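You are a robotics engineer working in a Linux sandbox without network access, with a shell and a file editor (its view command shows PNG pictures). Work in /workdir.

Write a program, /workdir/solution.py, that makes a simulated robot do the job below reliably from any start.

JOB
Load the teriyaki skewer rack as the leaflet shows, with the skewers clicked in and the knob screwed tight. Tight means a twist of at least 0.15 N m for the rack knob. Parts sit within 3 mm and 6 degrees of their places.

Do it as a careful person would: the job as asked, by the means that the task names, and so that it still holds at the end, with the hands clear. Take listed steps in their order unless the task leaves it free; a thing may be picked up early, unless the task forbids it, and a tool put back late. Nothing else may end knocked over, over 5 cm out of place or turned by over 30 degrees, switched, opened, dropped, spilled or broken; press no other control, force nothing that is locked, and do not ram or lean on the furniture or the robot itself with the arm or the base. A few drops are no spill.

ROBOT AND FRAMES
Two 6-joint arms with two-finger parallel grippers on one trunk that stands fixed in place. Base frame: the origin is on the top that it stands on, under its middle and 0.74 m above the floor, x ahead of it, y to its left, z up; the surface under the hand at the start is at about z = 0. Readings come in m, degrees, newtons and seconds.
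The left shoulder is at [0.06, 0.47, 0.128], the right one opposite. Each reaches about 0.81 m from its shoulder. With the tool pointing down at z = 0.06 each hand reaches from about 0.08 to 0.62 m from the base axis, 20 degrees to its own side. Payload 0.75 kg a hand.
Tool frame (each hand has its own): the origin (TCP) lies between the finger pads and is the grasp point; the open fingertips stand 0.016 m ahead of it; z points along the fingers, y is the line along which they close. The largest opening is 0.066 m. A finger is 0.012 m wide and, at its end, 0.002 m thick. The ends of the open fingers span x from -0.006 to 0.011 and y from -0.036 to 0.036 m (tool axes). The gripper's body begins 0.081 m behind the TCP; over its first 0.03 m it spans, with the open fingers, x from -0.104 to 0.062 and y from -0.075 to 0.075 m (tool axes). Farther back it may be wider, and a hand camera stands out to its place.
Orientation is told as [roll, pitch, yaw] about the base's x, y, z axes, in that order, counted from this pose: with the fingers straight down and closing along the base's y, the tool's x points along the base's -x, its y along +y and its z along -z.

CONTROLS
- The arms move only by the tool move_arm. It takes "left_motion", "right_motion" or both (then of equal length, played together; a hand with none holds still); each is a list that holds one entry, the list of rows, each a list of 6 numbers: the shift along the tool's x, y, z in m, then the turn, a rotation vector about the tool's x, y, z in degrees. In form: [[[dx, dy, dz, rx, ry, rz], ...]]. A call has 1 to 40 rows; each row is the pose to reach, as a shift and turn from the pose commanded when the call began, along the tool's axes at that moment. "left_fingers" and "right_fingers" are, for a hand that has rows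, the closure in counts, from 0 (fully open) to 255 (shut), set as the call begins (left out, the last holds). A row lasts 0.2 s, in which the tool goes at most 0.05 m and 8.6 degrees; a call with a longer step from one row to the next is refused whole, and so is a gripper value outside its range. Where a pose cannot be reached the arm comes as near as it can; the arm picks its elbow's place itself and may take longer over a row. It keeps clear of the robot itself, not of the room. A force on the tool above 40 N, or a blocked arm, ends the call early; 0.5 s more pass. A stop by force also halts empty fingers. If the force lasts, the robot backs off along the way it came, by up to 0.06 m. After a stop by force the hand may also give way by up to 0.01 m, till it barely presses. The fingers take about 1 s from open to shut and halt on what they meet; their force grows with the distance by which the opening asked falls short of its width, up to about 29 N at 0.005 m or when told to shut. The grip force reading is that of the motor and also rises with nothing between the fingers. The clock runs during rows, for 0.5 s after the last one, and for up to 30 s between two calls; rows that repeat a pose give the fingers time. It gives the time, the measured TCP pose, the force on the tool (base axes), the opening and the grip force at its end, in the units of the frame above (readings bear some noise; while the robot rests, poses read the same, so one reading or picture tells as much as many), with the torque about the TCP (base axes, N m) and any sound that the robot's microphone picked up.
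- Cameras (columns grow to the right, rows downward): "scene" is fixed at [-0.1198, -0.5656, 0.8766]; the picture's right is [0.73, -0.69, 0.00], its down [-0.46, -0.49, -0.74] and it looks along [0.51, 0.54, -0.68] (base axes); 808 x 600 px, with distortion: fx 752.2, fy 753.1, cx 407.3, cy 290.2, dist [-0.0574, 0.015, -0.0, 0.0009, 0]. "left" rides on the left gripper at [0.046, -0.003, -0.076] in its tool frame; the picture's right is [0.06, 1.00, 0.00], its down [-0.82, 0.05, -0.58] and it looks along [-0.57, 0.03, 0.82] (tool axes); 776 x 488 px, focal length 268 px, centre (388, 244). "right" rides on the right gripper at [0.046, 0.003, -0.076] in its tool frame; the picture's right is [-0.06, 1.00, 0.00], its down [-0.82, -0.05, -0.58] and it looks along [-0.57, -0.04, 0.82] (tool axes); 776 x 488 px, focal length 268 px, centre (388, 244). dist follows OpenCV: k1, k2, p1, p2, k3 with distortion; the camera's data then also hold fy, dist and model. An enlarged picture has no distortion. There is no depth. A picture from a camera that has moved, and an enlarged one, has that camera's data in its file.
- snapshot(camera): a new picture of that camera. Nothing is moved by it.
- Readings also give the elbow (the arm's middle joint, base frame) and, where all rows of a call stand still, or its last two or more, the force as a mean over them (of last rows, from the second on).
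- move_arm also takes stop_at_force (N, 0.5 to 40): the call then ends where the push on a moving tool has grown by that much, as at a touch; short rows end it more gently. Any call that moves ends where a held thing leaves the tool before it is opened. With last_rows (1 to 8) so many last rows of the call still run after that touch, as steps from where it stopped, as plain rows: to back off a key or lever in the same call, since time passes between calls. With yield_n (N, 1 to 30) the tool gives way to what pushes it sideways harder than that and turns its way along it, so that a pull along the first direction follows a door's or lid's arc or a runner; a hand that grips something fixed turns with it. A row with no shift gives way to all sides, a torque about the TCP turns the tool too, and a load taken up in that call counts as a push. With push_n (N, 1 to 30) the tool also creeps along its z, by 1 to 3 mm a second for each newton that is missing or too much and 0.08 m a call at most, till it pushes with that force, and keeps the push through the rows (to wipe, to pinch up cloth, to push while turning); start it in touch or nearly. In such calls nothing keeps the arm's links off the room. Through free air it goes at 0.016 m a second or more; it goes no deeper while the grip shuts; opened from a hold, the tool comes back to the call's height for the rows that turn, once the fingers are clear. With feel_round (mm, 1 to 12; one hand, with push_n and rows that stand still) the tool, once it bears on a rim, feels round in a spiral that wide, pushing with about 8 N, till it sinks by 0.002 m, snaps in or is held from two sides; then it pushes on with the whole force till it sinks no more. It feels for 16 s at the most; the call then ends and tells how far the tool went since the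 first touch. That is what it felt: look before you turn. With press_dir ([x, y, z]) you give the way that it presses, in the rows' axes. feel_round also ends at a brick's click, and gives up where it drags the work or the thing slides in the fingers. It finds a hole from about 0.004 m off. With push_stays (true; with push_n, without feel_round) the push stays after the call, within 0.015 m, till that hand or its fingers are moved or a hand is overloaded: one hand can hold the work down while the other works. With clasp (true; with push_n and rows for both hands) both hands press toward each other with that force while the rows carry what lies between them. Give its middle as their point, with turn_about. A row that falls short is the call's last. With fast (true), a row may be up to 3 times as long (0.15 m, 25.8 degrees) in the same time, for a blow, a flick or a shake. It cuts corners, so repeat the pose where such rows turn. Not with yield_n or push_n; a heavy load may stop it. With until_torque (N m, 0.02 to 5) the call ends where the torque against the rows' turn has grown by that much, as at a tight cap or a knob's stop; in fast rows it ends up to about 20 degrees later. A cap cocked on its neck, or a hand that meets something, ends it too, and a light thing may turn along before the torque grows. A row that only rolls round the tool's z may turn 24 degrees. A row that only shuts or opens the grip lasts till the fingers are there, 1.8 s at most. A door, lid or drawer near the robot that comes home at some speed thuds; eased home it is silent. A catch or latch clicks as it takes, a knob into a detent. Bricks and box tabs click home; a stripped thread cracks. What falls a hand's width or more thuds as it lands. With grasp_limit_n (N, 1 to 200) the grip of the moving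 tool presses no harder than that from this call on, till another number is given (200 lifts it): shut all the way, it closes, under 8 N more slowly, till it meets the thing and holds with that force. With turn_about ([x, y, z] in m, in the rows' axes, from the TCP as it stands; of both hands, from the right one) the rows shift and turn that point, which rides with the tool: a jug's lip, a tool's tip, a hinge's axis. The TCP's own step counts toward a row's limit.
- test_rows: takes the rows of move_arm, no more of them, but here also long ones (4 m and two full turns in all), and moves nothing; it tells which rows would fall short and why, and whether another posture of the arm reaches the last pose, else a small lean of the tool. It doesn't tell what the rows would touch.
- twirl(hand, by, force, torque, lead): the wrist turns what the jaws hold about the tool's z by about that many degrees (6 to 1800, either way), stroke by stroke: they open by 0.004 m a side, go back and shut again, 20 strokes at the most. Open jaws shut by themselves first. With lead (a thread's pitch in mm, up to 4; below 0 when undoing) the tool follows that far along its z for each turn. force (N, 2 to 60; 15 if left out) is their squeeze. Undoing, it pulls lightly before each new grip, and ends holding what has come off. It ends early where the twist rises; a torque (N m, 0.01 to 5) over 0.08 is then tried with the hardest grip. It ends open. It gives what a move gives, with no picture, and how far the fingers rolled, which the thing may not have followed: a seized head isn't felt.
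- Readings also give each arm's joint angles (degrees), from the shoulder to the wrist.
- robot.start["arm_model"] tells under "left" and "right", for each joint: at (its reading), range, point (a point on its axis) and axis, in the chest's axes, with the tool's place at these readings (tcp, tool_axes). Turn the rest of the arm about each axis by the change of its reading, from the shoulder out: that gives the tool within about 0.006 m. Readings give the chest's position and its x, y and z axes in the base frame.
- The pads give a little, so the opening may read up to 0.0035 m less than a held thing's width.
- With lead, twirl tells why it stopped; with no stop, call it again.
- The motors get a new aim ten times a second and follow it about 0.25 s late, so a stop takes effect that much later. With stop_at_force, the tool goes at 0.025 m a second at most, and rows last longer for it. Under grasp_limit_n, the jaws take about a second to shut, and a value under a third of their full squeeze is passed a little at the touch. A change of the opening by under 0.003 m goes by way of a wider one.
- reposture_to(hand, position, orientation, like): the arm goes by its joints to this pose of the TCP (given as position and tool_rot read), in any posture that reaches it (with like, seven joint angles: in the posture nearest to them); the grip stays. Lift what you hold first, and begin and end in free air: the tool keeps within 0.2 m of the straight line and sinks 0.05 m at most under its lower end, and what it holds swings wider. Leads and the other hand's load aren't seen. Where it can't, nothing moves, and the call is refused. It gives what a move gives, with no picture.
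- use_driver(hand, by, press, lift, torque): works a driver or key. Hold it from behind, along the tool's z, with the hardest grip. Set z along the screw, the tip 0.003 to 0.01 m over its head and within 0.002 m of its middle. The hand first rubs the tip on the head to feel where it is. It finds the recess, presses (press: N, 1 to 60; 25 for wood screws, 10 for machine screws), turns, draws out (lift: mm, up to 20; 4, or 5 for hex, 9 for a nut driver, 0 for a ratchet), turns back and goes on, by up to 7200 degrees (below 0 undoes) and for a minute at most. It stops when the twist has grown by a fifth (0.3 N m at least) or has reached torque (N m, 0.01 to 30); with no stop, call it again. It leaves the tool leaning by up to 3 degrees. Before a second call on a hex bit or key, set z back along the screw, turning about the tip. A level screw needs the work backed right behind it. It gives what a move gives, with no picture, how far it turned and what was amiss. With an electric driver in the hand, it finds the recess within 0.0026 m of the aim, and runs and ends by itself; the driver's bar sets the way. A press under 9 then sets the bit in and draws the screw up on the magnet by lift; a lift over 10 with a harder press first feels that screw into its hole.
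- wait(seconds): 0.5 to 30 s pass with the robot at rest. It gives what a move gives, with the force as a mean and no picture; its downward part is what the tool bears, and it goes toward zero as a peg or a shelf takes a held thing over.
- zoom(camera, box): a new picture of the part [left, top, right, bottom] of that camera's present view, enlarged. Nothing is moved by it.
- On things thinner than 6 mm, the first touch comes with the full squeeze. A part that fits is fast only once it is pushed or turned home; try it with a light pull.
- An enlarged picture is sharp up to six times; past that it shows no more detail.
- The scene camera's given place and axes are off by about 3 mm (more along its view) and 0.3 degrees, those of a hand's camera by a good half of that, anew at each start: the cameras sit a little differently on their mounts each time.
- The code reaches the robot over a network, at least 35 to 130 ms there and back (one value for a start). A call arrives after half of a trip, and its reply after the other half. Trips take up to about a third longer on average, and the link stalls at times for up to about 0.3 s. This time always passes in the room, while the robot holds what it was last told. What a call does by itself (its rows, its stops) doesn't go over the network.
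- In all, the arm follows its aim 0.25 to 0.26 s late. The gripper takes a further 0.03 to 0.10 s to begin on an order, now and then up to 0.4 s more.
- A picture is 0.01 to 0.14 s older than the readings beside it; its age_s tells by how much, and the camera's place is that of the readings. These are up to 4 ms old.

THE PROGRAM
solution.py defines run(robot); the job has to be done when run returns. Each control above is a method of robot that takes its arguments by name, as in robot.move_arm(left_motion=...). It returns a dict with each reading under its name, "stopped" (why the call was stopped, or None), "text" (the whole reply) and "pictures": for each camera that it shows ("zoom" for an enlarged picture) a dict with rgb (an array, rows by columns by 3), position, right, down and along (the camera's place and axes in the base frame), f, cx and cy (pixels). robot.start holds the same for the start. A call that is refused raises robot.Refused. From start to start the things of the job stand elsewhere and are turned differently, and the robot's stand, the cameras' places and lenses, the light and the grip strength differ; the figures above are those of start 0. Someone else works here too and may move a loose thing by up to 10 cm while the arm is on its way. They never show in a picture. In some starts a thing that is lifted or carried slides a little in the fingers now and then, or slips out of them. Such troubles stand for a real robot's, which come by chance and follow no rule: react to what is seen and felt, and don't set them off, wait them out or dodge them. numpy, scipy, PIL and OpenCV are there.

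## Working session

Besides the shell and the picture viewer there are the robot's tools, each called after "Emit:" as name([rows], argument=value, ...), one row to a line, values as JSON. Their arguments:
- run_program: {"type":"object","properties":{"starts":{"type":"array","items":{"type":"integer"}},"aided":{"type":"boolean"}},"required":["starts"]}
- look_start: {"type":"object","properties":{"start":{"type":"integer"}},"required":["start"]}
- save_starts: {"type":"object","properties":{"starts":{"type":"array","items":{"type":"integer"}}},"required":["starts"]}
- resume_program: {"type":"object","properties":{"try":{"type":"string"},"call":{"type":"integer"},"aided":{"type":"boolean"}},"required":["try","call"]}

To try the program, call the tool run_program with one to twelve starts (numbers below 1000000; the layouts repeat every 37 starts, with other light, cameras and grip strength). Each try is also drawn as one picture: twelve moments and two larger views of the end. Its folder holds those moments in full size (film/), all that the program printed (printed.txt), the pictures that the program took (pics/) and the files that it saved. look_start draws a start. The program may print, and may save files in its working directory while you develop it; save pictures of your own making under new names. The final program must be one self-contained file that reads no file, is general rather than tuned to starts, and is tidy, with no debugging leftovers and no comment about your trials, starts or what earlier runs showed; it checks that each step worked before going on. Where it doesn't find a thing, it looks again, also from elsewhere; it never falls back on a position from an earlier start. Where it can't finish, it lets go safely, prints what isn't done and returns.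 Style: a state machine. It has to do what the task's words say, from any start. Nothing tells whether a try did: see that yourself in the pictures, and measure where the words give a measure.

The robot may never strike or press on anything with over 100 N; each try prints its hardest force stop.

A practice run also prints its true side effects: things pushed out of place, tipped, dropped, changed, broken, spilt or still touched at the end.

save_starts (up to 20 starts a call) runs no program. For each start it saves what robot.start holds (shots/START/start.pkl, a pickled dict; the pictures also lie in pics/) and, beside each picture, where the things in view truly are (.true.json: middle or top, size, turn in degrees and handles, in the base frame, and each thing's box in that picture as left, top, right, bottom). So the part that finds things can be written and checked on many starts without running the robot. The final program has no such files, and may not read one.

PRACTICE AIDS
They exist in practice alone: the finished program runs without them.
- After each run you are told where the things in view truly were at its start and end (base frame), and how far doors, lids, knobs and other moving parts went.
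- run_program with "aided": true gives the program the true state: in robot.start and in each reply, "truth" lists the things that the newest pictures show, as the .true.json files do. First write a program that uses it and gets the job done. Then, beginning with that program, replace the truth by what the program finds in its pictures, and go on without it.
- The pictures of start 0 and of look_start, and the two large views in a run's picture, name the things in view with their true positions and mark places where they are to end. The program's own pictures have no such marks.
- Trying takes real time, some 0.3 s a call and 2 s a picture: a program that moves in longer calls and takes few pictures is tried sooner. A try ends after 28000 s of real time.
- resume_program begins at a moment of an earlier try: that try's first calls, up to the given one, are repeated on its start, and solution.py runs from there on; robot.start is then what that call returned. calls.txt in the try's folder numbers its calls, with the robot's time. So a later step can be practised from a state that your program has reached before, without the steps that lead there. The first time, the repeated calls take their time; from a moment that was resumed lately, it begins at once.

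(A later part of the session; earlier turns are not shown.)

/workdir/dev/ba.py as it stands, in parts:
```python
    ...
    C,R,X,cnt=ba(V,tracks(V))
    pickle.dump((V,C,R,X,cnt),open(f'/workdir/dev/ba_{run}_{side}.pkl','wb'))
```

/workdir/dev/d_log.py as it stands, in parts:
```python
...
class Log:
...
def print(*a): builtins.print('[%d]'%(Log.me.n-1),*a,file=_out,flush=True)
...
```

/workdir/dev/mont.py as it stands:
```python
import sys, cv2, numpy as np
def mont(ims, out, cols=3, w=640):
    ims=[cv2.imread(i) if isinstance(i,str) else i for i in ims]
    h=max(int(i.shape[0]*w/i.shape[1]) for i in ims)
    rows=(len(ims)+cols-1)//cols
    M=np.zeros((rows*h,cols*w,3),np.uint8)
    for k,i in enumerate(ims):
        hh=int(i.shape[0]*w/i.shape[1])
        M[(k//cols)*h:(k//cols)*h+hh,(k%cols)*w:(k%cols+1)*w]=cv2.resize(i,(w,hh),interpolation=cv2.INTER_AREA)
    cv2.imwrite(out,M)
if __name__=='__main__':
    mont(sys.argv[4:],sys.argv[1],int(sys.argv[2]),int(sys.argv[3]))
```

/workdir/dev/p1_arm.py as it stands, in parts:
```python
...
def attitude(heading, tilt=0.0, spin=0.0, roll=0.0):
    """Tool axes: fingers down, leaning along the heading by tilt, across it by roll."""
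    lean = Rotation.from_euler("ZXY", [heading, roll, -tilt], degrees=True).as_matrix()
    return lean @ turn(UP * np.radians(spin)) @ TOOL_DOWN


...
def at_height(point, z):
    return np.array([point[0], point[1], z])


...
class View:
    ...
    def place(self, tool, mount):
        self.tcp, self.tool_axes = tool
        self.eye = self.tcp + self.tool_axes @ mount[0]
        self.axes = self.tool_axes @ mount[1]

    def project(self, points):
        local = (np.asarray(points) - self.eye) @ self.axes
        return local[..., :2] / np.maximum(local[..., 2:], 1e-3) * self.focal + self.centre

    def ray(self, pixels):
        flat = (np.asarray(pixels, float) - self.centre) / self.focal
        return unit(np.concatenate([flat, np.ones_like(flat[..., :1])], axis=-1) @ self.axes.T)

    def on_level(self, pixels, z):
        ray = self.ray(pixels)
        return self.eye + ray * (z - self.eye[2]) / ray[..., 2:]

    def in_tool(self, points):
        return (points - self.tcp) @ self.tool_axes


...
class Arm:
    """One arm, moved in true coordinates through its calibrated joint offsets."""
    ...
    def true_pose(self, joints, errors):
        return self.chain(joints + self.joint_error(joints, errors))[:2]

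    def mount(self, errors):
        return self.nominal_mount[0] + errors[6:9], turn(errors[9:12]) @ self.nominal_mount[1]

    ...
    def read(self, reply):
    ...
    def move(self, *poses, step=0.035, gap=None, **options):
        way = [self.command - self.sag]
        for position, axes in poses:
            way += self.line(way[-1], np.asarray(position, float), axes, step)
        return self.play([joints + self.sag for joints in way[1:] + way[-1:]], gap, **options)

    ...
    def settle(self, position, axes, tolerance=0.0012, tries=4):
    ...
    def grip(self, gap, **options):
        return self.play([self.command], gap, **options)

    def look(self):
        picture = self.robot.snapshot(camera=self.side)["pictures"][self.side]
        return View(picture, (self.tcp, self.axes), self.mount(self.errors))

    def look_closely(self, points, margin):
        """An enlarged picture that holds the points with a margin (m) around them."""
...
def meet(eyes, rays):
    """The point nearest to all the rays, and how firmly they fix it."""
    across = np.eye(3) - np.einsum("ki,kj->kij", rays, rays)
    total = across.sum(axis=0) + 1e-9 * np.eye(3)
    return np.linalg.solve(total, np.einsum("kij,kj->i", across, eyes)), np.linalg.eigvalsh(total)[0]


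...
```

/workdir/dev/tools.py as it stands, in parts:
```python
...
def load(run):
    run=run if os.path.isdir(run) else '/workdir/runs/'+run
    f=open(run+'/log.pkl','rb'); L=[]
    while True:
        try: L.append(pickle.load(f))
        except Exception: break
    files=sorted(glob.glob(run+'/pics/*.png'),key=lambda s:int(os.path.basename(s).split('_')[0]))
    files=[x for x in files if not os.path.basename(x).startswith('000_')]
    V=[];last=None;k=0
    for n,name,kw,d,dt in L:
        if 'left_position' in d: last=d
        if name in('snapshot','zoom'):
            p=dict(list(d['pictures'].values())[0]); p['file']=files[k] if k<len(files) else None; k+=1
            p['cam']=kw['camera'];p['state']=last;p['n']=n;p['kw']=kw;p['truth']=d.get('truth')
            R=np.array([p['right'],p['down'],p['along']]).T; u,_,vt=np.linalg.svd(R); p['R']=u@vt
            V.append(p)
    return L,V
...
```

Emit:
run_program(starts=[0,1,9])

```text
start 0: the program ran to its end; ended at 63 s after 46 calls; force stops 0; side effects: none; picture: runs/005_start0/film.png
truly, at the start (base frame, m): skewer rack middle [0.361, 0.145, 0.094], turned -90.0 degrees; chicken chunk middle [0.22, 0.445, 0.02], turned 107.0 degrees; chicken chunk middle [0.241, 0.376, 0.02], turned 154.0 degrees; chicken chunk middle [0.262, 0.307, 0.02], turned -159.0 degrees; mushroom cap middle [0.25, -0.027, 0.021], turned 118.0 degrees; mushroom cap middle [0.247, -0.099, 0.021], turned 165.0 degrees; mushroom cap middle [0.243, -0.171, 0.021], turned -148.0 degrees; chicken chunk middle [0.289, 0.466, 0.02], turned 169.0 degrees; chicken chunk middle [0.31, 0.397, 0.02], turned -144.0 degrees; chicken chunk middle [0.331, 0.328, 0.02], turned -97.0 degrees; pineapple chunk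 middle [0.32, -0.031, 0.018], turned -180.0 degrees; pineapple chunk middle [0.317, -0.104, 0.018], turned -133.0 degrees; pineapple chunk middle [0.315, -0.176, 0.018], turned -86.0 degrees; broccoli crown middle [0.394, -0.034, 0.029], turned -149.0 degrees; broccoli crown middle [0.39, -0.106, 0.029], turned -102.0 degrees; broccoli crown middle [0.387, -0.178, 0.029], turned -55.0 degrees
truly, at the end (base frame, m): skewer rack middle [0.361, 0.145, 0.094], turned -90.0 degrees; chicken chunk middle [0.22, 0.445, 0.02], turned 107.0 degrees; chicken chunk middle [0.241, 0.376, 0.02], turned 154.0 degrees; chicken chunk middle [0.262, 0.307, 0.02], turned -159.0 degrees; mushroom cap middle [0.25, -0.027, 0.021], turned 118.0 degrees; mushroom cap middle [0.247, -0.099, 0.021], turned 165.0 degrees; mushroom cap middle [0.243, -0.171, 0.021], turned -148.0 degrees; chicken chunk middle [0.289, 0.466, 0.02], turned 169.0 degrees; chicken chunk middle [0.31, 0.397, 0.02], turned -144.0 degrees; chicken chunk middle [0.331, 0.328, 0.02], turned -97.0 degrees; pineapple chunk middle [0.32, -0.031, 0.018], turned -180.0 degrees; pineapple chunk middle [0.317, -0.104, 0.018], turned -133.0 degrees; pineapple chunk middle [0.315, -0.176, 0.018], turned -86.0 degrees; broccoli crown middle [0.394, -0.034, 0.029], turned -149.0 degrees; broccoli crown middle [0.39, -0.106, 0.029], turned -102.0 degrees; broccoli crown middle [0.387, -0.178, 0.029], turned -55.0 degrees

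start 1: the program ran to its end; ended at 56 s after 46 calls; force stops 0; side effects: none; picture: runs/005_start1/film.png
truly, at the start (base frame, m): skewer rack middle [0.379, 0.095, 0.094], turned -91.0 degrees; chicken chunk middle [0.181, 0.41, 0.02], turned 81.0 degrees; chicken chunk middle [0.169, 0.339, 0.02], turned 128.0 degrees; chicken chunk middle [0.158, 0.268, 0.02], turned 175.0 degrees; mushroom cap middle [0.226, -0.081, 0.021], turned 122.0 degrees; mushroom cap middle [0.228, -0.153, 0.021], turned 169.0 degrees; mushroom cap middle [0.229, -0.225, 0.021], turned -144.0 degrees; chicken chunk middle [0.252, 0.398, 0.02], turned 143.0 degrees; chicken chunk middle [0.24, 0.327, 0.02], turned -170.0 degrees; chicken chunk middle [0.229, 0.256, 0.02], turned -123.0 degrees; pineapple chunk middle [0.297, -0.08, 0.018], turned -176.0 degrees; pineapple chunk middle [0.299, -0.153, 0.018], turned -129.0 degrees; pineapple chunk middle [0.301, -0.226, 0.018], turned -82.0 degrees; broccoli crown middle [0.37, -0.078, 0.029], turned -145.0 degrees; broccoli crown middle [0.371, -0.15, 0.029], turned -98.0 degrees; broccoli crown middle [0.373, -0.222, 0.029], turned -51.0 degrees
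truly, at the end (base frame, m): skewer rack middle [0.379, 0.095, 0.094], turned -91.0 degrees; chicken chunk middle [0.181, 0.41, 0.02], turned 81.0 degrees; chicken chunk middle [0.169, 0.339, 0.02], turned 128.0 degrees; chicken chunk middle [0.158, 0.268, 0.02], turned 175.0 degrees; mushroom cap middle [0.226, -0.081, 0.021], turned 122.0 degrees; mushroom cap middle [0.228, -0.153, 0.021], turned 169.0 degrees; mushroom cap middle [0.229, -0.225, 0.021], turned -144.0 degrees; chicken chunk middle [0.252, 0.398, 0.02], turned 143.0 degrees; chicken chunk middle [0.24, 0.327, 0.02], turned -170.0 degrees; chicken chunk middle [0.229, 0.256, 0.02], turned -123.0 degrees; pineapple chunk middle [0.297, -0.08, 0.018], turned -176.0 degrees; pineapple chunk middle [0.299, -0.153, 0.018], turned -129.0 degrees; pineapple chunk middle [0.301, -0.226, 0.018], turned -82.0 degrees; broccoli crown middle [0.37, -0.078, 0.029], turned -145.0 degrees; broccoli crown middle [0.371, -0.15, 0.029], turned -98.0 degrees; broccoli crown middle [0.373, -0.222, 0.029], turned -51.0 degrees

start 9: the program ran to its end; ended at 56 s after 46 calls; force stops 0; side effects: none; picture: runs/005_start9/film.png
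truly, at the start (base frame, m): skewer rack middle [0.376, 0.135, 0.094], turned -90.0 degrees; chicken chunk middle [0.214, 0.447, 0.02], turned 106.0 degrees; chicken chunk middle [0.233, 0.378, 0.02], turned 153.0 degrees; chicken chunk middle [0.253, 0.308, 0.02], turned -160.0 degrees; mushroom cap middle [0.21, -0.024, 0.021], turned 119.0 degrees; mushroom cap middle [0.208, -0.096, 0.021], turned 166.0 degrees; mushroom cap middle [0.206, -0.168, 0.021], turned -147.0 degrees; chicken chunk middle [0.283, 0.466, 0.02], turned 168.0 degrees; chicken chunk middle [0.303, 0.397, 0.02], turned -145.0 degrees; chicken chunk middle [0.322, 0.328, 0.02], turned -98.0 degrees; pineapple chunk middle [0.28, -0.026, 0.018], turned -179.0 degrees; pineapple chunk middle [0.279, -0.099, 0.018], turned -132.0 degrees; pineapple chunk middle [0.278, -0.172, 0.018], turned -85.0 degrees; broccoli crown middle [0.354, -0.027, 0.029], turned -148.0 degrees; broccoli crown middle [0.351, -0.099, 0.029], turned -101.0 degrees; broccoli crown middle [0.349, -0.172, 0.029], turned -54.0 degrees
truly, at the end (base frame, m): skewer rack middle [0.376, 0.135, 0.094], turned -90.0 degrees; chicken chunk middle [0.214, 0.447, 0.02], turned 106.0 degrees; chicken chunk middle [0.233, 0.378, 0.02], turned 153.0 degrees; chicken chunk middle [0.253, 0.308, 0.02], turned -160.0 degrees; mushroom cap middle [0.21, -0.024, 0.021], turned 119.0 degrees; mushroom cap middle [0.208, -0.096, 0.021], turned 166.0 degrees; mushroom cap middle [0.206, -0.168, 0.021], turned -147.0 degrees; chicken chunk middle [0.283, 0.466, 0.02], turned 168.0 degrees; chicken chunk middle [0.322, 0.328, 0.02], turned -98.0 degrees; pineapple chunk middle [0.28, -0.026, 0.018], turned -179.0 degrees; pineapple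 chunk middle [0.279, -0.099, 0.018], turned -132.0 degrees; pineapple chunk middle [0.278, -0.172, 0.018], turned -85.0 degrees; broccoli crown middle [0.354, -0.027, 0.029], turned -148.0 degrees; broccoli crown middle [0.351, -0.099, 0.029], turned -101.0 degrees; broccoli crown middle [0.349, -0.172, 0.029], turned -54.0 degrees; skewer brace middle [0.442, 0.464, 0.007], turned -28.0 degrees
```

```bash
cd /workdir/dev; cat ../runs/005*/out.txt
```

```text
[21] right 653 [ 0.    0.29 -0.35 -1.55  1.67 -4.18] [ 1.73  0.76 -0.48] [ 0.04  0.2  -0.04 -0.15 -0.21 -0.36] 4.022724628448486
[46] left 1051 [ 0.    0.01  0.18 -1.08  0.05 -0.67] [-0.85  1.82  2.69] [ 0.05  0.22 -0.03 -0.14 -0.01  0.08] 5.953868865966797
[21] right 425 [ 0.    0.11 -0.12 -2.33 -0.67 -4.  ] [ 0.23 -1.58  2.72] [ 0.01  0.01 -0.   -0.06 -0.14 -0.08] 4.421582937240601
[46] left 1388 [-0.    0.06 -0.1   3.2  -0.31 -0.  ] [ 2.7   0.23 -1.5 ] [-0.07 -0.15 -0.01 -0.12  0.08  0.09] 5.745846271514893
[21] right 457 [-0.    0.39 -0.21  2.84 -1.35 -1.41] [-2.53 -1.22  1.91] [ 0.02 -0.07  0.01 -0.17 -0.09 -0.08] 4.618878364562988
[46] left 1909 [ 0.    0.21  0.22 -0.1   0.72 -1.95] [ 0.16  0.7  -0.83] [ 0.05  0.03 -0.03  0.02  0.14 -0.24] 7.229626417160034
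```

```bash
cd /workdir/dev; cat > vw.py <<'E'
import pickle, glob, os, sys
from mont import mont
_src=''.join(open('/workdir/dev/'+f).read() for f in ('p1_arm.py','p2_vision.py') if os.path.exists('/workdir/dev/'+f))
open('/workdir/dev/_lib.py','w').write(_src)
from _lib import *
np.set_printoptions(precision=2,suppress=True,linewidth=170)
class LV(View):
    def __init__(s): pass
    @property
    def rgb(s):
        if '_rgb' not in s.__dict__: s._rgb=np.ascontiguousarray(cv2.imread(s.file)[:,:,::-1])
        return s._rgb
def pk(fn):
    f=open(fn,'rb'); L=[]
    while True:
        try: L.append(pickle.load(f))
        except Exception: return L
def views(run):
    run='/workdir/runs/'+run
    files=sorted(glob.glob(run+'/pics/*.png'),key=lambda s:int(os.path.basename(s).split('_')[0]))
    files=[x for x in files if not os.path.basename(x).startswith('000_')]
    ns=[n for n,name,kw,d,dt in pk(run+'/log.pkl') if name in('zoom','snapshot')]
    if len(files)!=len(ns): print('warning',len(files),len(ns))
    fm=dict(zip(ns,files[max(0,len(files)-len(ns)):]));V=[]
    for d in pk(run+'/views.pkl'):
        v=LV();v.__dict__.update(d);v.file=fm.get(d['n']);V.append(v)
    return V
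def fake(v):
    a=Arm.__new__(Arm);a.shoulder=np.array([.06,.47 if v.side=='left' else -.47,.128]);a.nominal_mount=v.nominal;return a
def replace(v,e):
    a=fake(v);v.place(a.true_pose(v.joints,e),a.mount(e))
def plan(v,c,half,z,px):
    g=np.arange(-half,half,px);X,Y=np.meshgrid(c[0]+g,c[1]-g)
    return cv2.remap(v.rgb,v.project(np.dstack([X,Y,0*X+z])).astype(np.float32),None,cv2.INTER_CUBIC)[:,:,::-1].copy()
def bgr(v): return v.rgb[:,:,::-1].copy()
def dots(im,px,col=(0,255,0),r=1):
    for p in np.reshape(px,(-1,2)):
        if np.abs(p).max()<1e4: cv2.circle(im,tuple(int(x) for x in np.round(p*16)),int(r*16),col,-1 if r<3 else 1,cv2.LINE_AA,4)
E
python3 - <<'E'
from vw import *
V=[v for v in views('005_start0') if v.side=='left']
e=np.r_[np.radians([0,.01,.18,-1.08,.05,-.67]),np.array([-.85,1.82,2.69])/1e3,np.radians([.05,.22,-.03,-.14,-.01,.08])]
for v in V: replace(v,e)
ims=[plan(V[1],(.35,.35),.2,.012,.0005),plan(V[5],(.35,.25),.2,.025,.0005)]
for im in ims: im[::100]=0;im[:,::100]=0
mont(ims,'../pics/m1.png',2,800)
E
```

```text
(no output)
```

View /workdir/pics/m1.png

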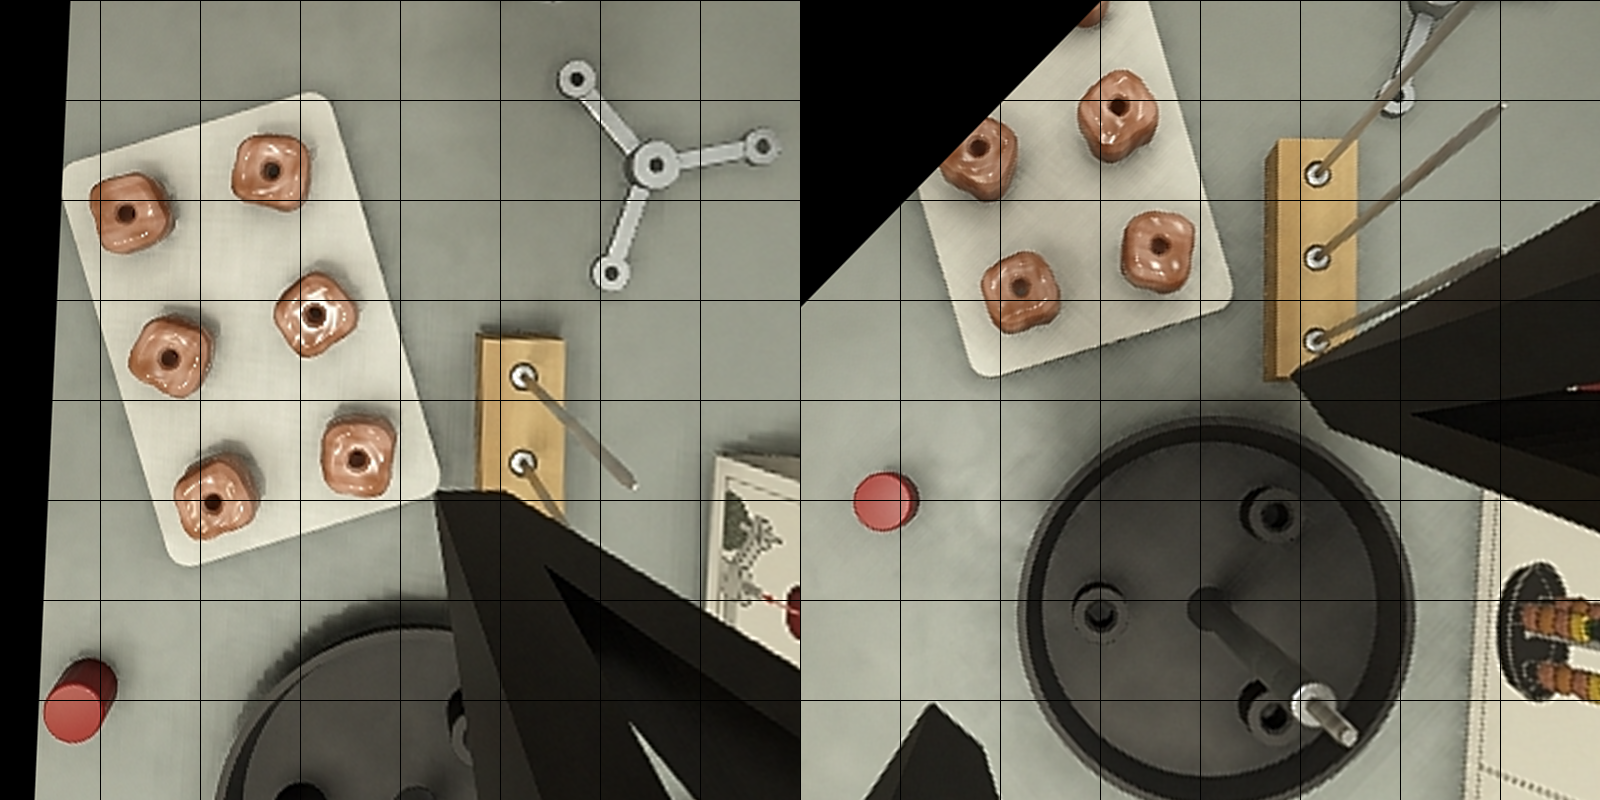

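```bash
cd /workdir/dev; cat > e_head0.py <<'E'
def arms(robot):
    L=Arm(robot,'left'); R=Arm(robot,'right')
    L.errors=np.r_[np.radians([0,.01,.18,-1.08,.05,-.67]),np.array([-.85,1.82,2.69])/1e3,np.radians([.05,.22,-.03,-.14,-.01,.08])]
    R.errors=np.r_[np.radians([0,.29,-.35,-1.55,1.67,-4.18]),np.array([1.73,.76,-.48])/1e3,np.radians([.04,.2,-.04,-.15,-.21,-.36])]
    L.read(L.reply);R.read(R.reply)
    return L,R
def A(*a): return np.array(a,float)
def st(a,s=''): print(s,'tcp',a.tcp*1e3,'cmd-meas',(a.true_pose(a.command-a.sag,a.errors)[0]-a.tcp)*1e3,'F',a.force,'gap',a.gap,a.reply[a.side+'_grasp_force'],'sag',np.degrees(a.sag))
def prep(robot):
    if 'left_position' not in robot.start: robot.start.update(robot.wait(seconds=.5))
    robot=Log(robot)
    for c in ('left','right'):
        if c not in robot.start['pictures']: robot.start['pictures'][c]=robot.snapshot(camera=c)['pictures'][c]
    return robot
E
cat > e4.py <<'E'
def run(robot):
    robot=prep(robot); L,R=arms(robot)
    rack=A(.358,.1445,0)
    for p,h,t in [((.27,.14,.13),0,10),((.33,.22,.21),-70,0),((.27,.14,.2),0,30),((.34,.23,.21),-80,30)]:
        L.move((at_height(L.tcp,.24),L.axes),(at_height(p,.24),attitude(h,t)),(p,attitude(h,t))); L.settle(A(*p),attitude(h,t)); st(L)
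        L.look()
        if t<20: L.look_closely(rack+[-.058,0,.02],.02); L.look_closely(rack+[.029,.05,.02],.02); L.look_closely(rack+[0,0,.02],.1)
        L.look_closely(rack+[0,0,.175],.02)
    kn=A(.192,.199,.01)
    for p,h,t in [((.18,.2,.06),0,10),((.192,.23,.05),-90,20)]:
        L.move((at_height(L.tcp,.24),L.axes),(at_height(p,.24),attitude(h,t)),(p,attitude(h,t))); L.settle(A(*p),attitude(h,t)); st(L)
        L.look_closely(kn,.02)
    for p,h,t in [((.22,.376,.08),0,10),((.238,.4,.07),-90,20)]:
        L.move((at_height(L.tcp,.14),L.axes),(at_height(p,.14),attitude(h,t)),(p,attitude(h,t))); L.settle(A(*p),attitude(h,t)); st(L)
        L.look_closely(A(.238,.376,.025),.025)
    sp=A(.478,.467,.01)
    for p,h,t in [((.44,.48,.13),0,0),((.48,.5,.14),-90,0)]:
        L.move((at_height(L.tcp,.24),L.axes),(at_height(p,.24),attitude(h,t)),(p,attitude(h,t))); L.settle(A(*p),attitude(h,t)); st(L)
        L.look_closely(sp,.065);L.look_closely(sp,.02);L.look_closely(sp+[-.04,.043,0],.015)
    sk=A(.409,.363,0)
    for p,h,t in [((.409,.43,.21),-90,20),((.35,.363,.21),0,20),((.409,.363,.22),0,0)]:
        L.move((at_height(L.tcp,.24),L.axes),(at_height(p,.24),attitude(h,t)),(p,attitude(h,t))); L.settle(A(*p),attitude(h,t)); st(L)
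        L.look();L.look_closely(sk+[0,0,.165],.02);L.look_closely(sk+[0,0,.025],.02)
    for g in (.03,.015,0):
        L.grip(g); st(L); L.look()
    L.grip(.03)
E
cat p1_arm.py d_log.py e_head0.py e4.py > ../solution.py
```

```text
(no output)
```

Emit:
resume_program(try="005_start0", call=45)

```text
start 0: the program ran to its end; ended at 204 s after 89 calls; force stops 0; side effects: none; picture: runs/006_start0/film.png
truly, at the start (base frame, m): skewer rack middle [0.361, 0.145, 0.094], turned -90.0 degrees; chicken chunk middle [0.22, 0.445, 0.02], turned 107.0 degrees; chicken chunk middle [0.241, 0.376, 0.02], turned 154.0 degrees; chicken chunk middle [0.262, 0.307, 0.02], turned -159.0 degrees; mushroom cap middle [0.25, -0.027, 0.021], turned 118.0 degrees; mushroom cap middle [0.247, -0.099, 0.021], turned 165.0 degrees; mushroom cap middle [0.243, -0.171, 0.021], turned -148.0 degrees; chicken chunk middle [0.289, 0.466, 0.02], turned 169.0 degrees; chicken chunk middle [0.31, 0.397, 0.02], turned -144.0 degrees; chicken chunk middle [0.331, 0.328, 0.02], turned -97.0 degrees; pineapple chunk middle [0.32, -0.031, 0.018], turned -180.0 degrees; pineapple chunk middle [0.317, -0.104, 0.018], turned -133.0 degrees; pineapple chunk middle [0.315, -0.176, 0.018], turned -86.0 degrees; broccoli crown middle [0.394, -0.034, 0.029], turned -149.0 degrees; broccoli crown middle [0.39, -0.106, 0.029], turned -102.0 degrees; broccoli crown middle [0.387, -0.178, 0.029], turned -55.0 degrees
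truly, at the end (base frame, m): skewer rack middle [0.361, 0.145, 0.094], turned -90.0 degrees; chicken chunk middle [0.22, 0.445, 0.02], turned 107.0 degrees; chicken chunk middle [0.241, 0.376, 0.02], turned 154.0 degrees; chicken chunk middle [0.262, 0.307, 0.02], turned -159.0 degrees; mushroom cap middle [0.25, -0.027, 0.021], turned 118.0 degrees; mushroom cap middle [0.247, -0.099, 0.021], turned 165.0 degrees; mushroom cap middle [0.243, -0.171, 0.021], turned -148.0 degrees; chicken chunk middle [0.289, 0.466, 0.02], turned 169.0 degrees; chicken chunk middle [0.31, 0.397, 0.02], turned -144.0 degrees; chicken chunk middle [0.331, 0.328, 0.02], turned -97.0 degrees; pineapple chunk middle [0.32, -0.031, 0.018], turned -180.0 degrees; pineapple chunk middle [0.317, -0.104, 0.018], turned -133.0 degrees; pineapple chunk middle [0.315, -0.176, 0.018], turned -86.0 degrees; broccoli crown middle [0.394, -0.034, 0.029], turned -149.0 degrees; broccoli crown middle [0.39, -0.106, 0.029], turned -102.0 degrees; broccoli crown middle [0.387, -0.178, 0.029], turned -55.0 degrees
```

```bash
cd /workdir/dev; ls ../runs | tail -1; cat ../runs/006*/out.txt; python3 - <<'E'
from vw import *
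V=views(sorted(os.listdir('../runs'))[-1])
ims=[]
for i,v in enumerate(V):
    im=bgr(v);cv2.putText(im,str(i),(5,40),0,1.5,(0,255,255),3);ims.append(im)
mont(ims[:18],'../pics/m1.png',4,480);mont(ims[18:],'../pics/m2.png',4,480)
E
```

```text
006_start0
[6]  tcp [269.4  140.21 129.88] cmd-meas [ 0.24 -0.09  0.05] F [-0.7  1.8 -1.8] gap 0.0661 0.1 sag [ 0.2   0.14 -0.06  0.19 -0.9  -0.89]
[15]  tcp [329.78 220.15 208.92] cmd-meas [ 0.09 -0.06  0.43] F [ 0.6  0.7 -2.1] gap 0.0661 0.1 sag [ 0.09 -0.49  0.29 -0.07 -0.99 -0.65]
[24]  tcp [269.81 139.74 199.97] cmd-meas [0.08 0.1  0.01] F [-0.5  2.4 -2.4] gap 0.0661 0.2 sag [ 0.26  0.37 -0.4   0.19 -0.52 -0.85]
[31]  tcp [339.94 229.32 209.8 ] cmd-meas [0.02 0.27 0.08] F [ 1.1 -0.1 -0.5] gap 0.0661 0.0 sag [-0.09 -0.55  0.66 -0.04 -1.46 -0.32]
[37]  tcp [179.18 200.43  59.83] cmd-meas [ 0.33 -0.17  0.07] F [ 0.6 -2.8 -0.8] gap 0.0661 0.0 sag [-0.06  0.68 -0.28  0.11 -0.95 -1.07]
[42]  tcp [192.25 230.47  49.2 ] cmd-meas [-0.1  -0.19  0.32] F [ 0.7 -0.4 -1.3] gap 0.0661 0.0 sag [-0.45  0.69  0.17 -0.46 -1.73 -0.6 ]
[46]  tcp [220.77 375.6   80.13] cmd-meas [-0.31  0.16 -0.05] F [ 1.9 -2.5 -0.1] gap 0.0661 0.0 sag [-0.74  0.61  0.38  0.37 -1.16 -1.82]
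[49]  tcp [237.96 399.82  69.71] cmd-meas [0.   0.03 0.04] F [ 1.2 -0.5 -1.1] gap 0.0661 0.0 sag [-0.16  0.19  0.77 -0.3  -1.42 -0.56]
[54]  tcp [440.11 479.48 129.87] cmd-meas [-0.04  0.21  0.05] F [ 3.5 -0.3 -0.6] gap 0.0661 0.0 sag [ 0.21 -1.17  1.21  0.16 -1.31 -0.73]
[59]  tcp [479.74 499.27 140.82] cmd-meas [ 0.04  0.11 -0.12] F [ 0.3 -0.4 -0.6] gap 0.0661 0.1 sag [ 0.3  -0.98  1.07  0.15 -1.18 -0.54]
[65]  tcp [409.52 430.4  209.78] cmd-meas [-0.21 -0.16  0.09] F [0.8 0.4 0.6] gap 0.0661 0.1 sag [ 0.13 -1.29  1.27  0.03 -1.26 -0.12]
[72]  tcp [349.37 363.57 209.7 ] cmd-meas [ 0.25 -0.23  0.12] F [-0.6 -0.8 -1.2] gap 0.0661 0.1 sag [-0.33 -0.43  0.62  0.65 -0.87 -1.24]
[79]  tcp [409.26 363.16 220.1 ] cmd-meas [-0.1  -0.06 -0.04] F [ 2.3 -0.1 -0.8] gap 0.0661 0.1 sag [-0.01 -0.99  0.98  0.25 -1.17 -0.62]
[83]  tcp [409.46 363.56 220.29] cmd-meas [-0.3  -0.46 -0.23] F [ 2.83 -0.37 -0.08] gap 0.0297 0.1 sag [-0.01 -0.99  0.98  0.25 -1.17 -0.62]
[85]  tcp [409.06 363.26 220.4 ] cmd-meas [ 0.1  -0.16 -0.34] F [ 1.52 -0.16 -0.68] gap 0.0152 0.0 sag [-0.01 -0.99  0.98  0.25 -1.17 -0.62]
[87]  tcp [408.96 362.96 220.5 ] cmd-meas [ 0.2   0.14 -0.44] F [ 2.   -0.64 -0.28] gap 0.0 22.7 sag [-0.01 -0.99  0.98  0.25 -1.17 -0.62]
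```

View /workdir/pics/m1.png

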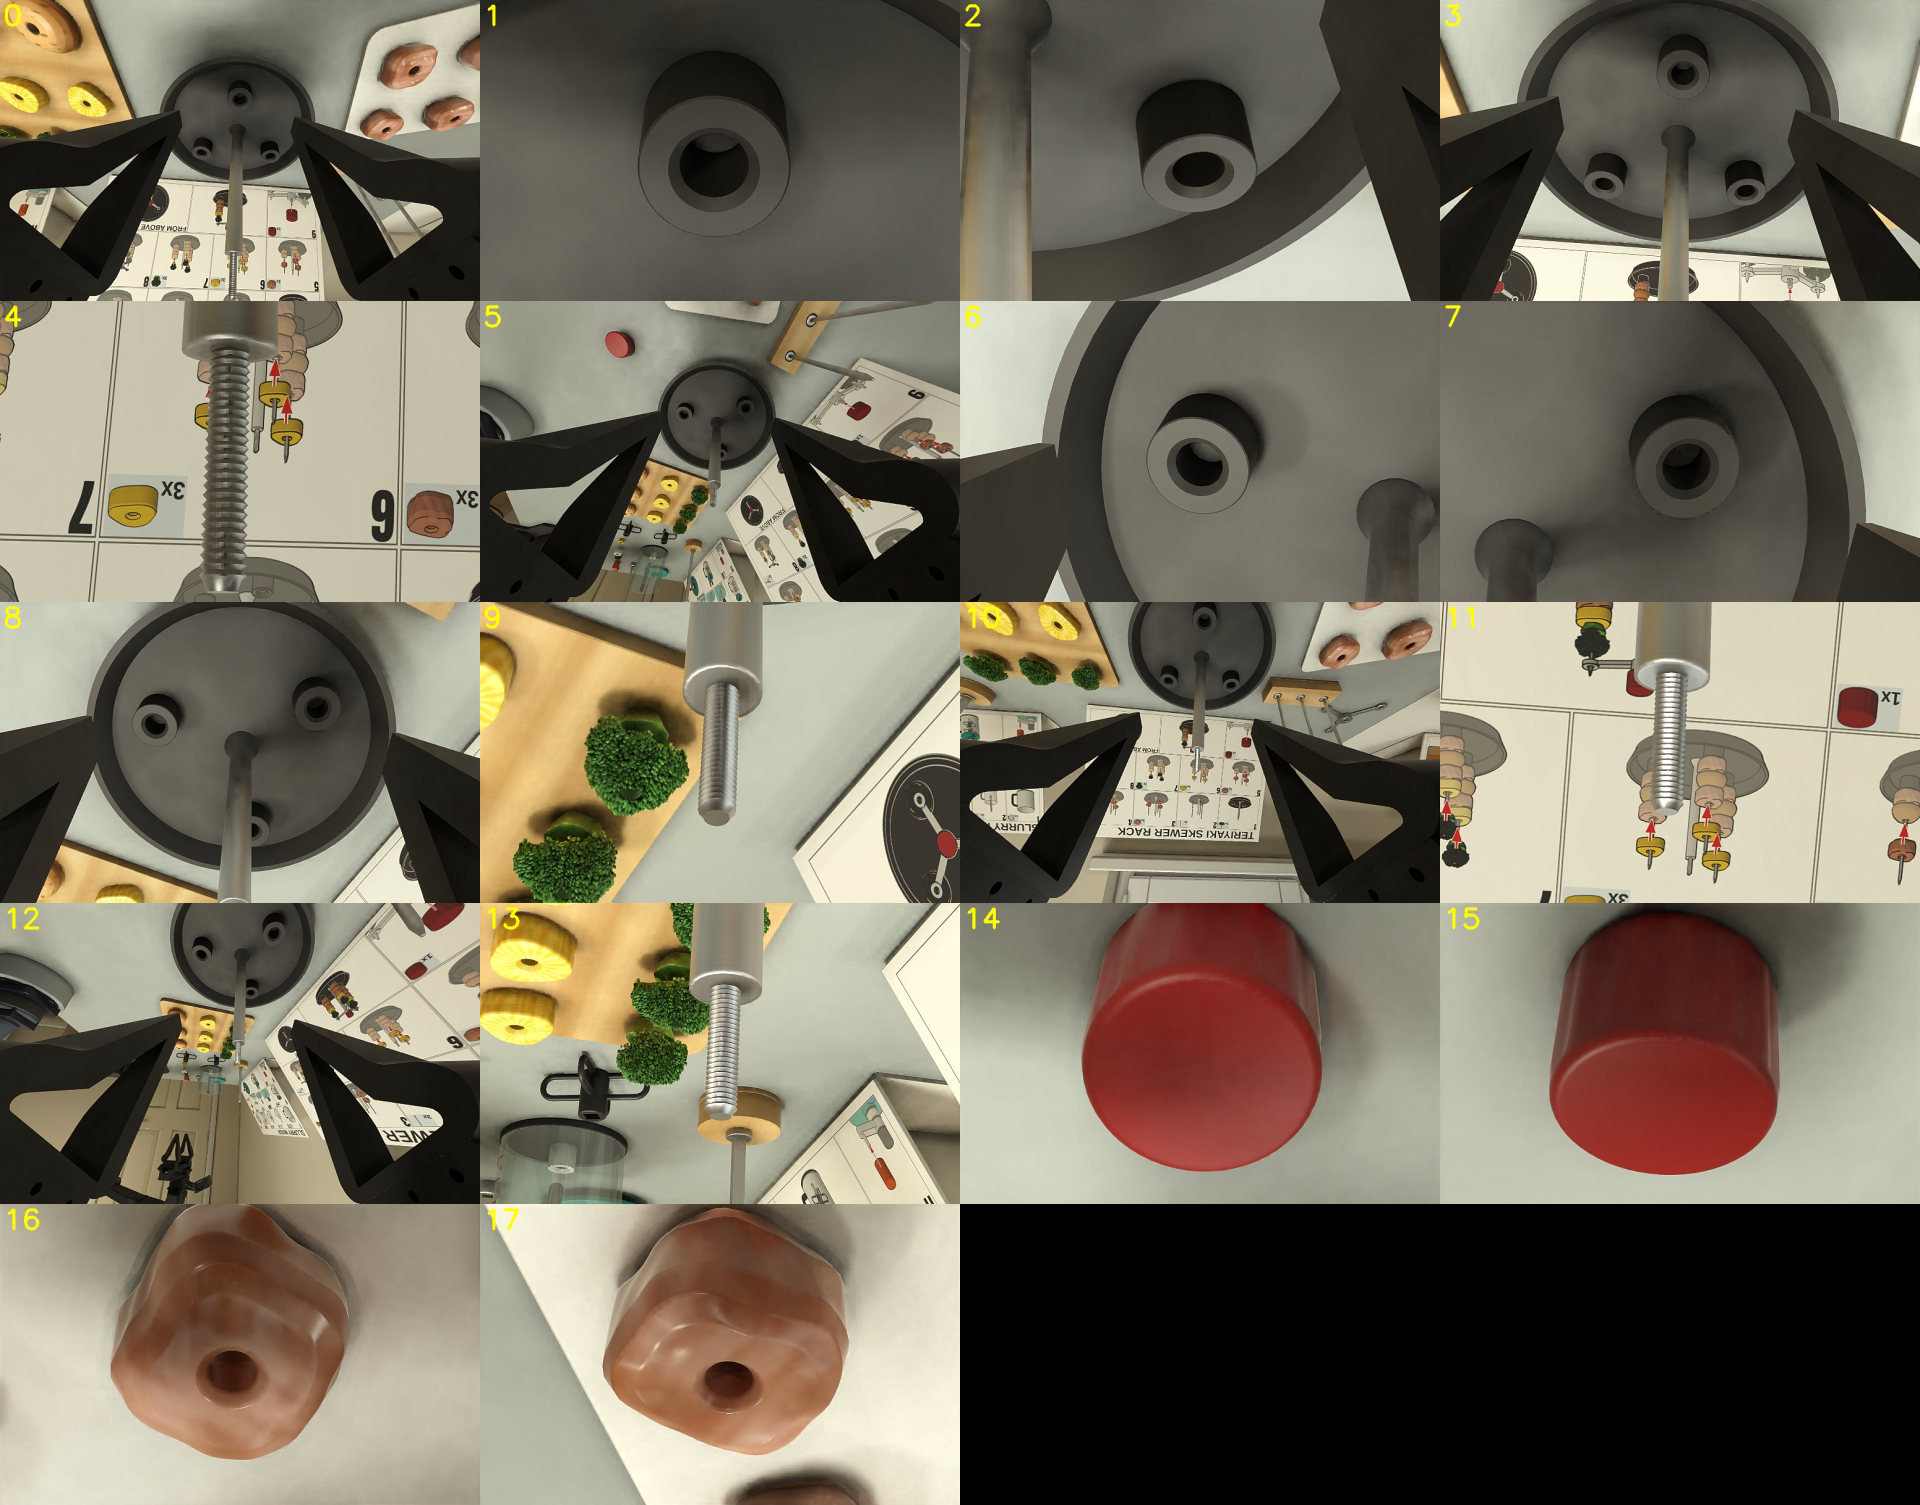

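View /workdir/pics/m2.png

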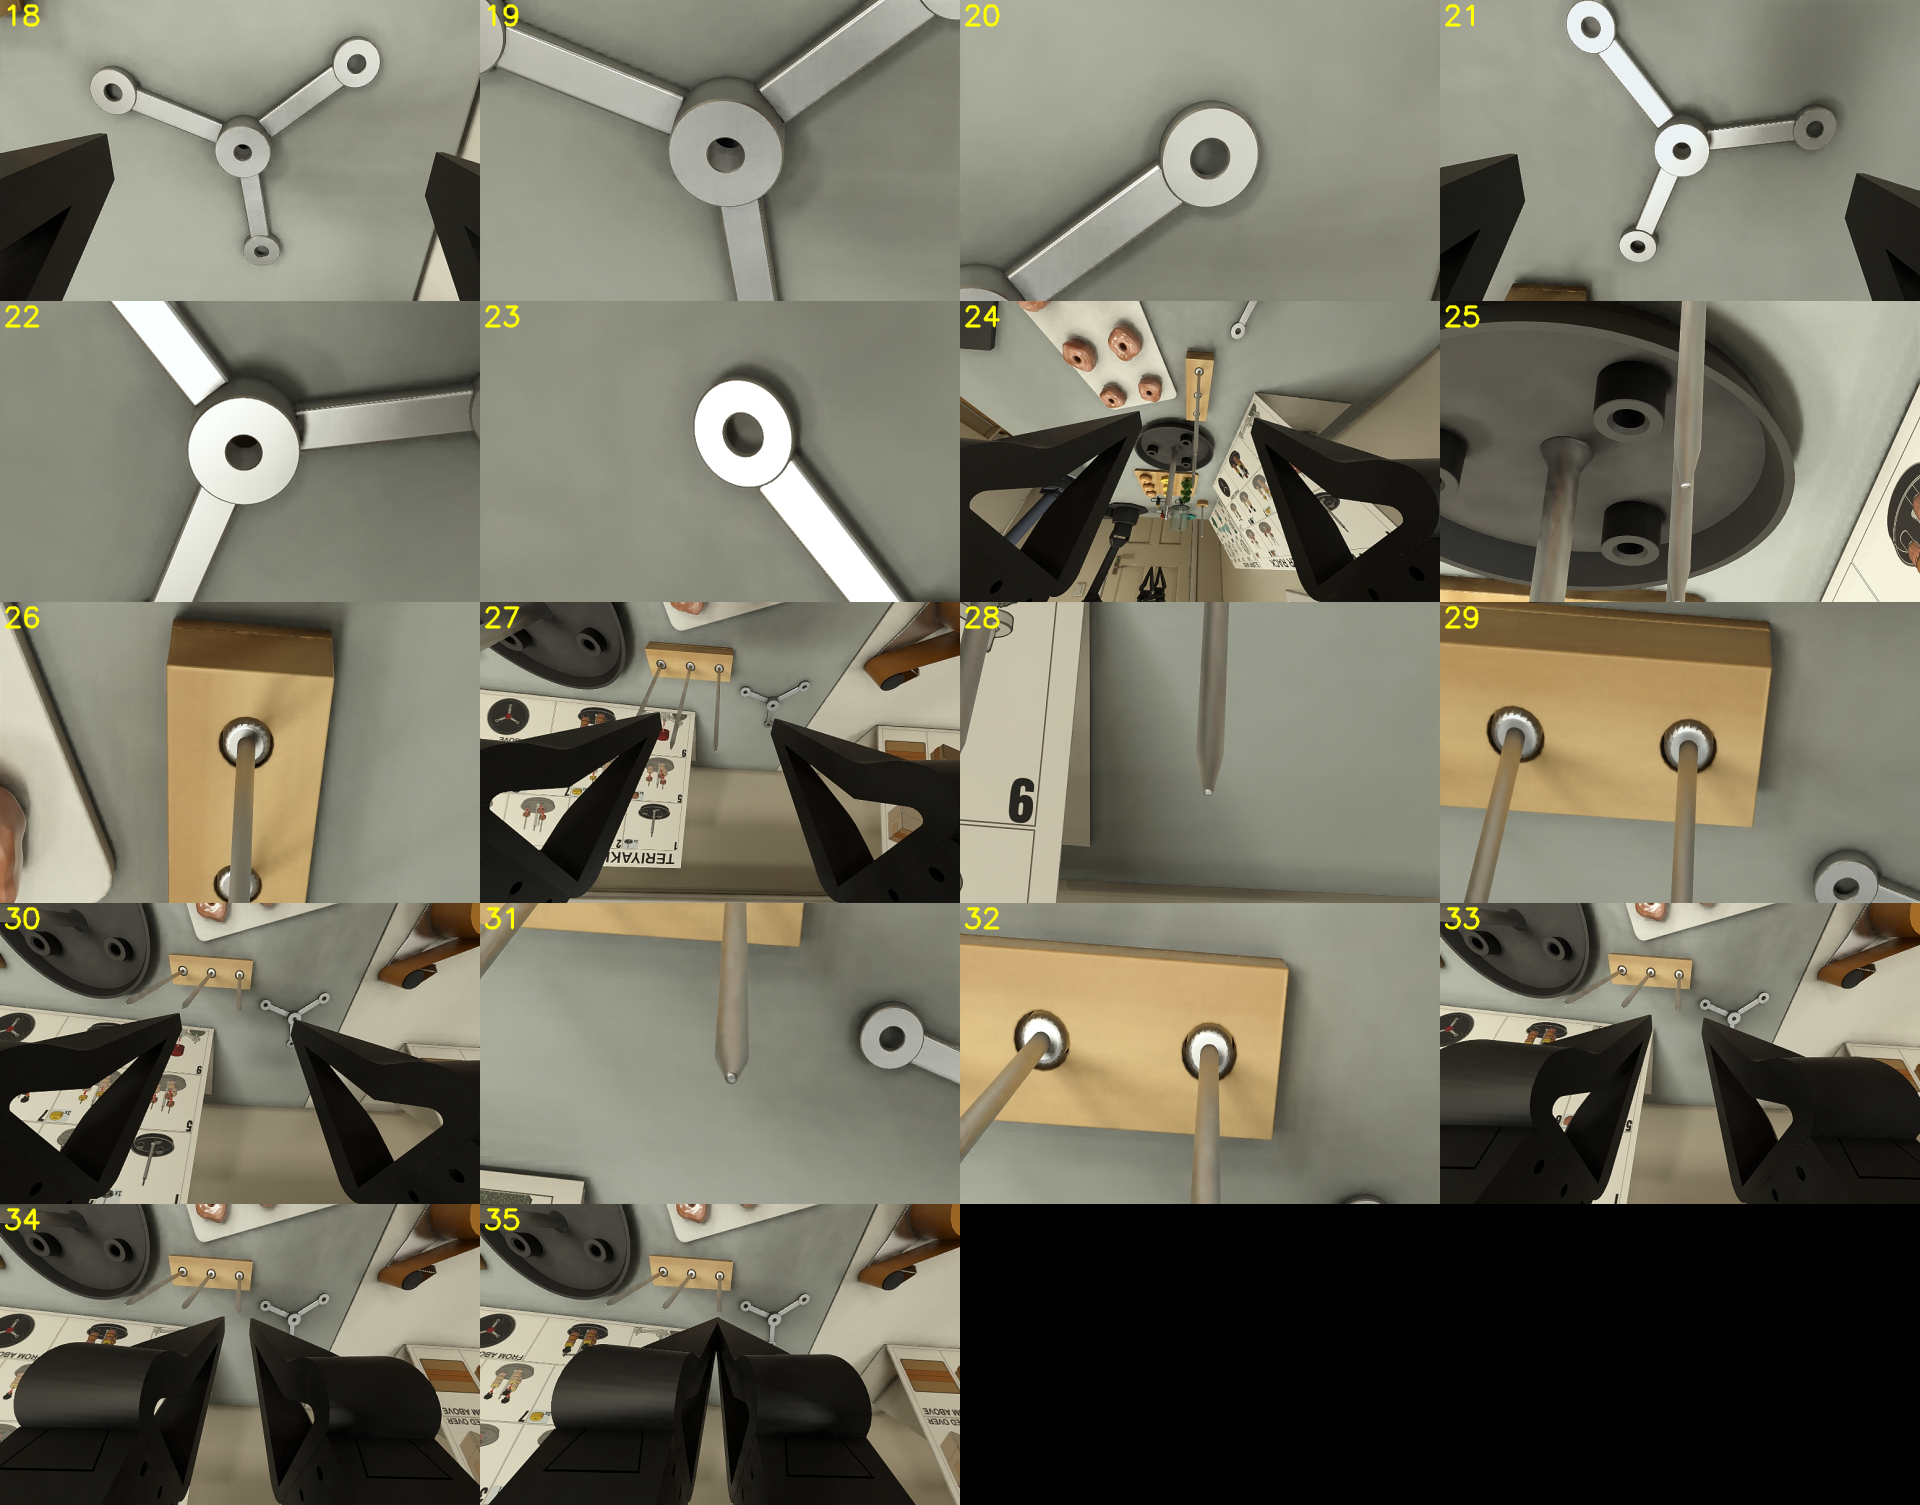

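```bash
cd /workdir/dev; python3 - <<'E'
from vw import *
V=views('006_start0')
def px(i,x,y): return np.array([x%480,y%301])*776/480
def tri(name,obs,rad=()):
    E=np.array([V[i].eye for i,_,_ in obs]);R=np.array([V[i].ray(px(i,x,y)) for i,x,y in obs])
    p,_=meet(E,R);v=V[obs[0][0]];d=(p-v.eye)@v.axes[:,2]
    print(name,p*1e3,'res',np.linalg.norm(np.cross(p-E,R),axis=1)*1e3,'r',np.array(rad)*776/480/v.focal*d*1e3)
tri('sockA',[(1,714,166),(6,1199,465)],(76,45.5,34))
tri('sockB',[(2,1198,173),(7,1687,467)],(58,))
tri('stud',[(11,1668,812),(9,716,817),(13,720,1116)],(16.5,10))
tri('shoulder',[(11,1672,674),(9,722,688),(13,727,986)],(37,))
tri('tip',[(28,1208,793),(25,1686,485),(31,731,1078)],(13.5,4.5))
tri('ferrule',[(32,1209,1052),(26,246,742),(29,1688,745)],(27,24,10))
tri('hub',[(19,726,154),(22,243,452)],(56.5,19.5))
tri('ring',[(20,1210,157),(23,743,434)],(48,20))
tri('ring2',[(18,113,92),(21,1637,247)])
tri('ring3',[(18,261,251),(21,1815,129)])
tri('knob',[(14,1202,1070),(15,1664,1098)],(120,))
tri('chick',[(16,231,1372),(17,729,1381)],(26,35))
v=V[35];print('closed tip',v.in_tool(v.on_level(px(35,717,1318),v.tcp[2]-.016))*1e3)
v=V[30];print('open tip',[v.in_tool(v.on_level(px(35,*q),v.tcp[2]-.016))*1e3 for q in ((179,1013),(294,1020),(181,1030))])
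E
```

```text
sockA [300.51 143.1   24.41] res [0.11 0.11] r [14.13  8.46  6.32]
sockB [388.45 193.28  25.45] res [0.19 0.19] r [14.33]
stud [358.34 142.72 185.89] res [0.07 0.22 0.28] r [2.86 1.73]
shoulder [358.61 142.55 159.02] res [0.09 0.49 0.46] r [6.84]
tip [409.73 364.13 172.07] res [0.02 0.3  0.28] r [2.15 0.72]
ferrule [409.39 364.53  20.7 ] res [0.48 0.85 0.38] r [6.85 6.09 2.54]
hub [478.22 467.74  10.55] res [0.23 0.23] r [11.79  4.07]
ring [440.58 512.61   2.16] res [0.25 0.25] r [9.38 3.91]
ring2 [458.12 412.73   2.41] res [0.18 0.18] r []
ring3 [536.53 477.59   1.02] res [0.27 0.27] r []
knob [189.64 199.07  17.58] res [0.41 0.41] r [15.12]
chick [239.17 374.33  28.55] res [0.34 0.34] r [4.26 5.73]
closed tip [ 8.66 -0.12 16.  ]
open tip [array([  9.1 , -32.78,  16.05]), array([ 8.79, 32.8 , 15.95]), array([ -1.54, -33.17,  16.05])]
```

```bash
cd /workdir/dev; tail -2 ../runs/006_start0/calls.txt; cat > e5.py <<'E'
def sz(robot,box=(255,220,385,380)): robot.zoom(camera='scene',box=list(box))
def run(robot):
    robot=prep(robot); L,R=arms(robot)
    sk=A(.4096,.3643,0); a=attitude(-17)
    L.grip(.02); L.settle(sk+[0,0,.2],a); L.settle(sk+[0,0,.145],a); st(L); L.look()
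    L.grip(0); st(L); L.look()
    L.move((sk+[0,0,.18],a),step=.008); st(L)
    L.move((sk+[0,0,.34],a)); st(L); L.look(); L.look_closely(L.tcp-[0,0,.13],.02)
    so=A(.3005,.1431,0); a=attitude(-40)
    L.move((so+[0,0,.34],a),(so+[0,0,.19],a)); L.settle(so+[0,0,.175],a); st(L);L.look(); L.look_closely(so+[0,0,.03],.02); sz(robot)
    for z in np.arange(.172,.12,-.003):
        ok=L.move((so+[0,0,z],a)); st(L,z)
        if not ok or 'click' in L.reply['text'] or L.force[2]>28: break
    L.look();L.look_closely(so+[0,0,.03],.02); sz(robot)
    z0=L.tcp[2]
    for z in np.arange(z0,z0+.01,.003):
        ok=L.move((so+[0,0,z],a)); st(L,z)
    L.move((so+[0,0,z0],a));L.grip(.02);L.move((so+[0,0,.23],a));L.look();sz(robot)
E
cat > show.py <<'E'
import sys,glob,os,cv2
from mont import mont
run=sys.argv[1]
if run=='last': run=sorted(os.listdir('/workdir/runs'))[-1]
fs=sorted(glob.glob(f'/workdir/runs/{run}/pics/*.png'),key=lambda s:int(os.path.basename(s).split('_')[0]))
fs=[f for f in fs if not os.path.basename(f).startswith('000_')]
fs=eval('fs'+sys.argv[2]) if len(sys.argv)>2 else fs
ims=[]
for f in fs:
    im=cv2.imread(f);im=im[(im.shape[0]-int(im.shape[1]*.629))//2:][:int(im.shape[1]*.629)];cv2.putText(im,os.path.basename(f)[:-4],(5,30),0,1,(0,255,255),2);ims.append(im)
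mont(ims,'/workdir/pics/m1.png',int(sys.argv[3]) if len(sys.argv)>3 else 4,int(sys.argv[4]) if len(sys.argv)>4 else 400)
E
cat p1_arm.py d_log.py e_head0.py e5.py > ../solution.py
```

```text
133 202.9 s snapshot
134 204.1 s move_arm
```

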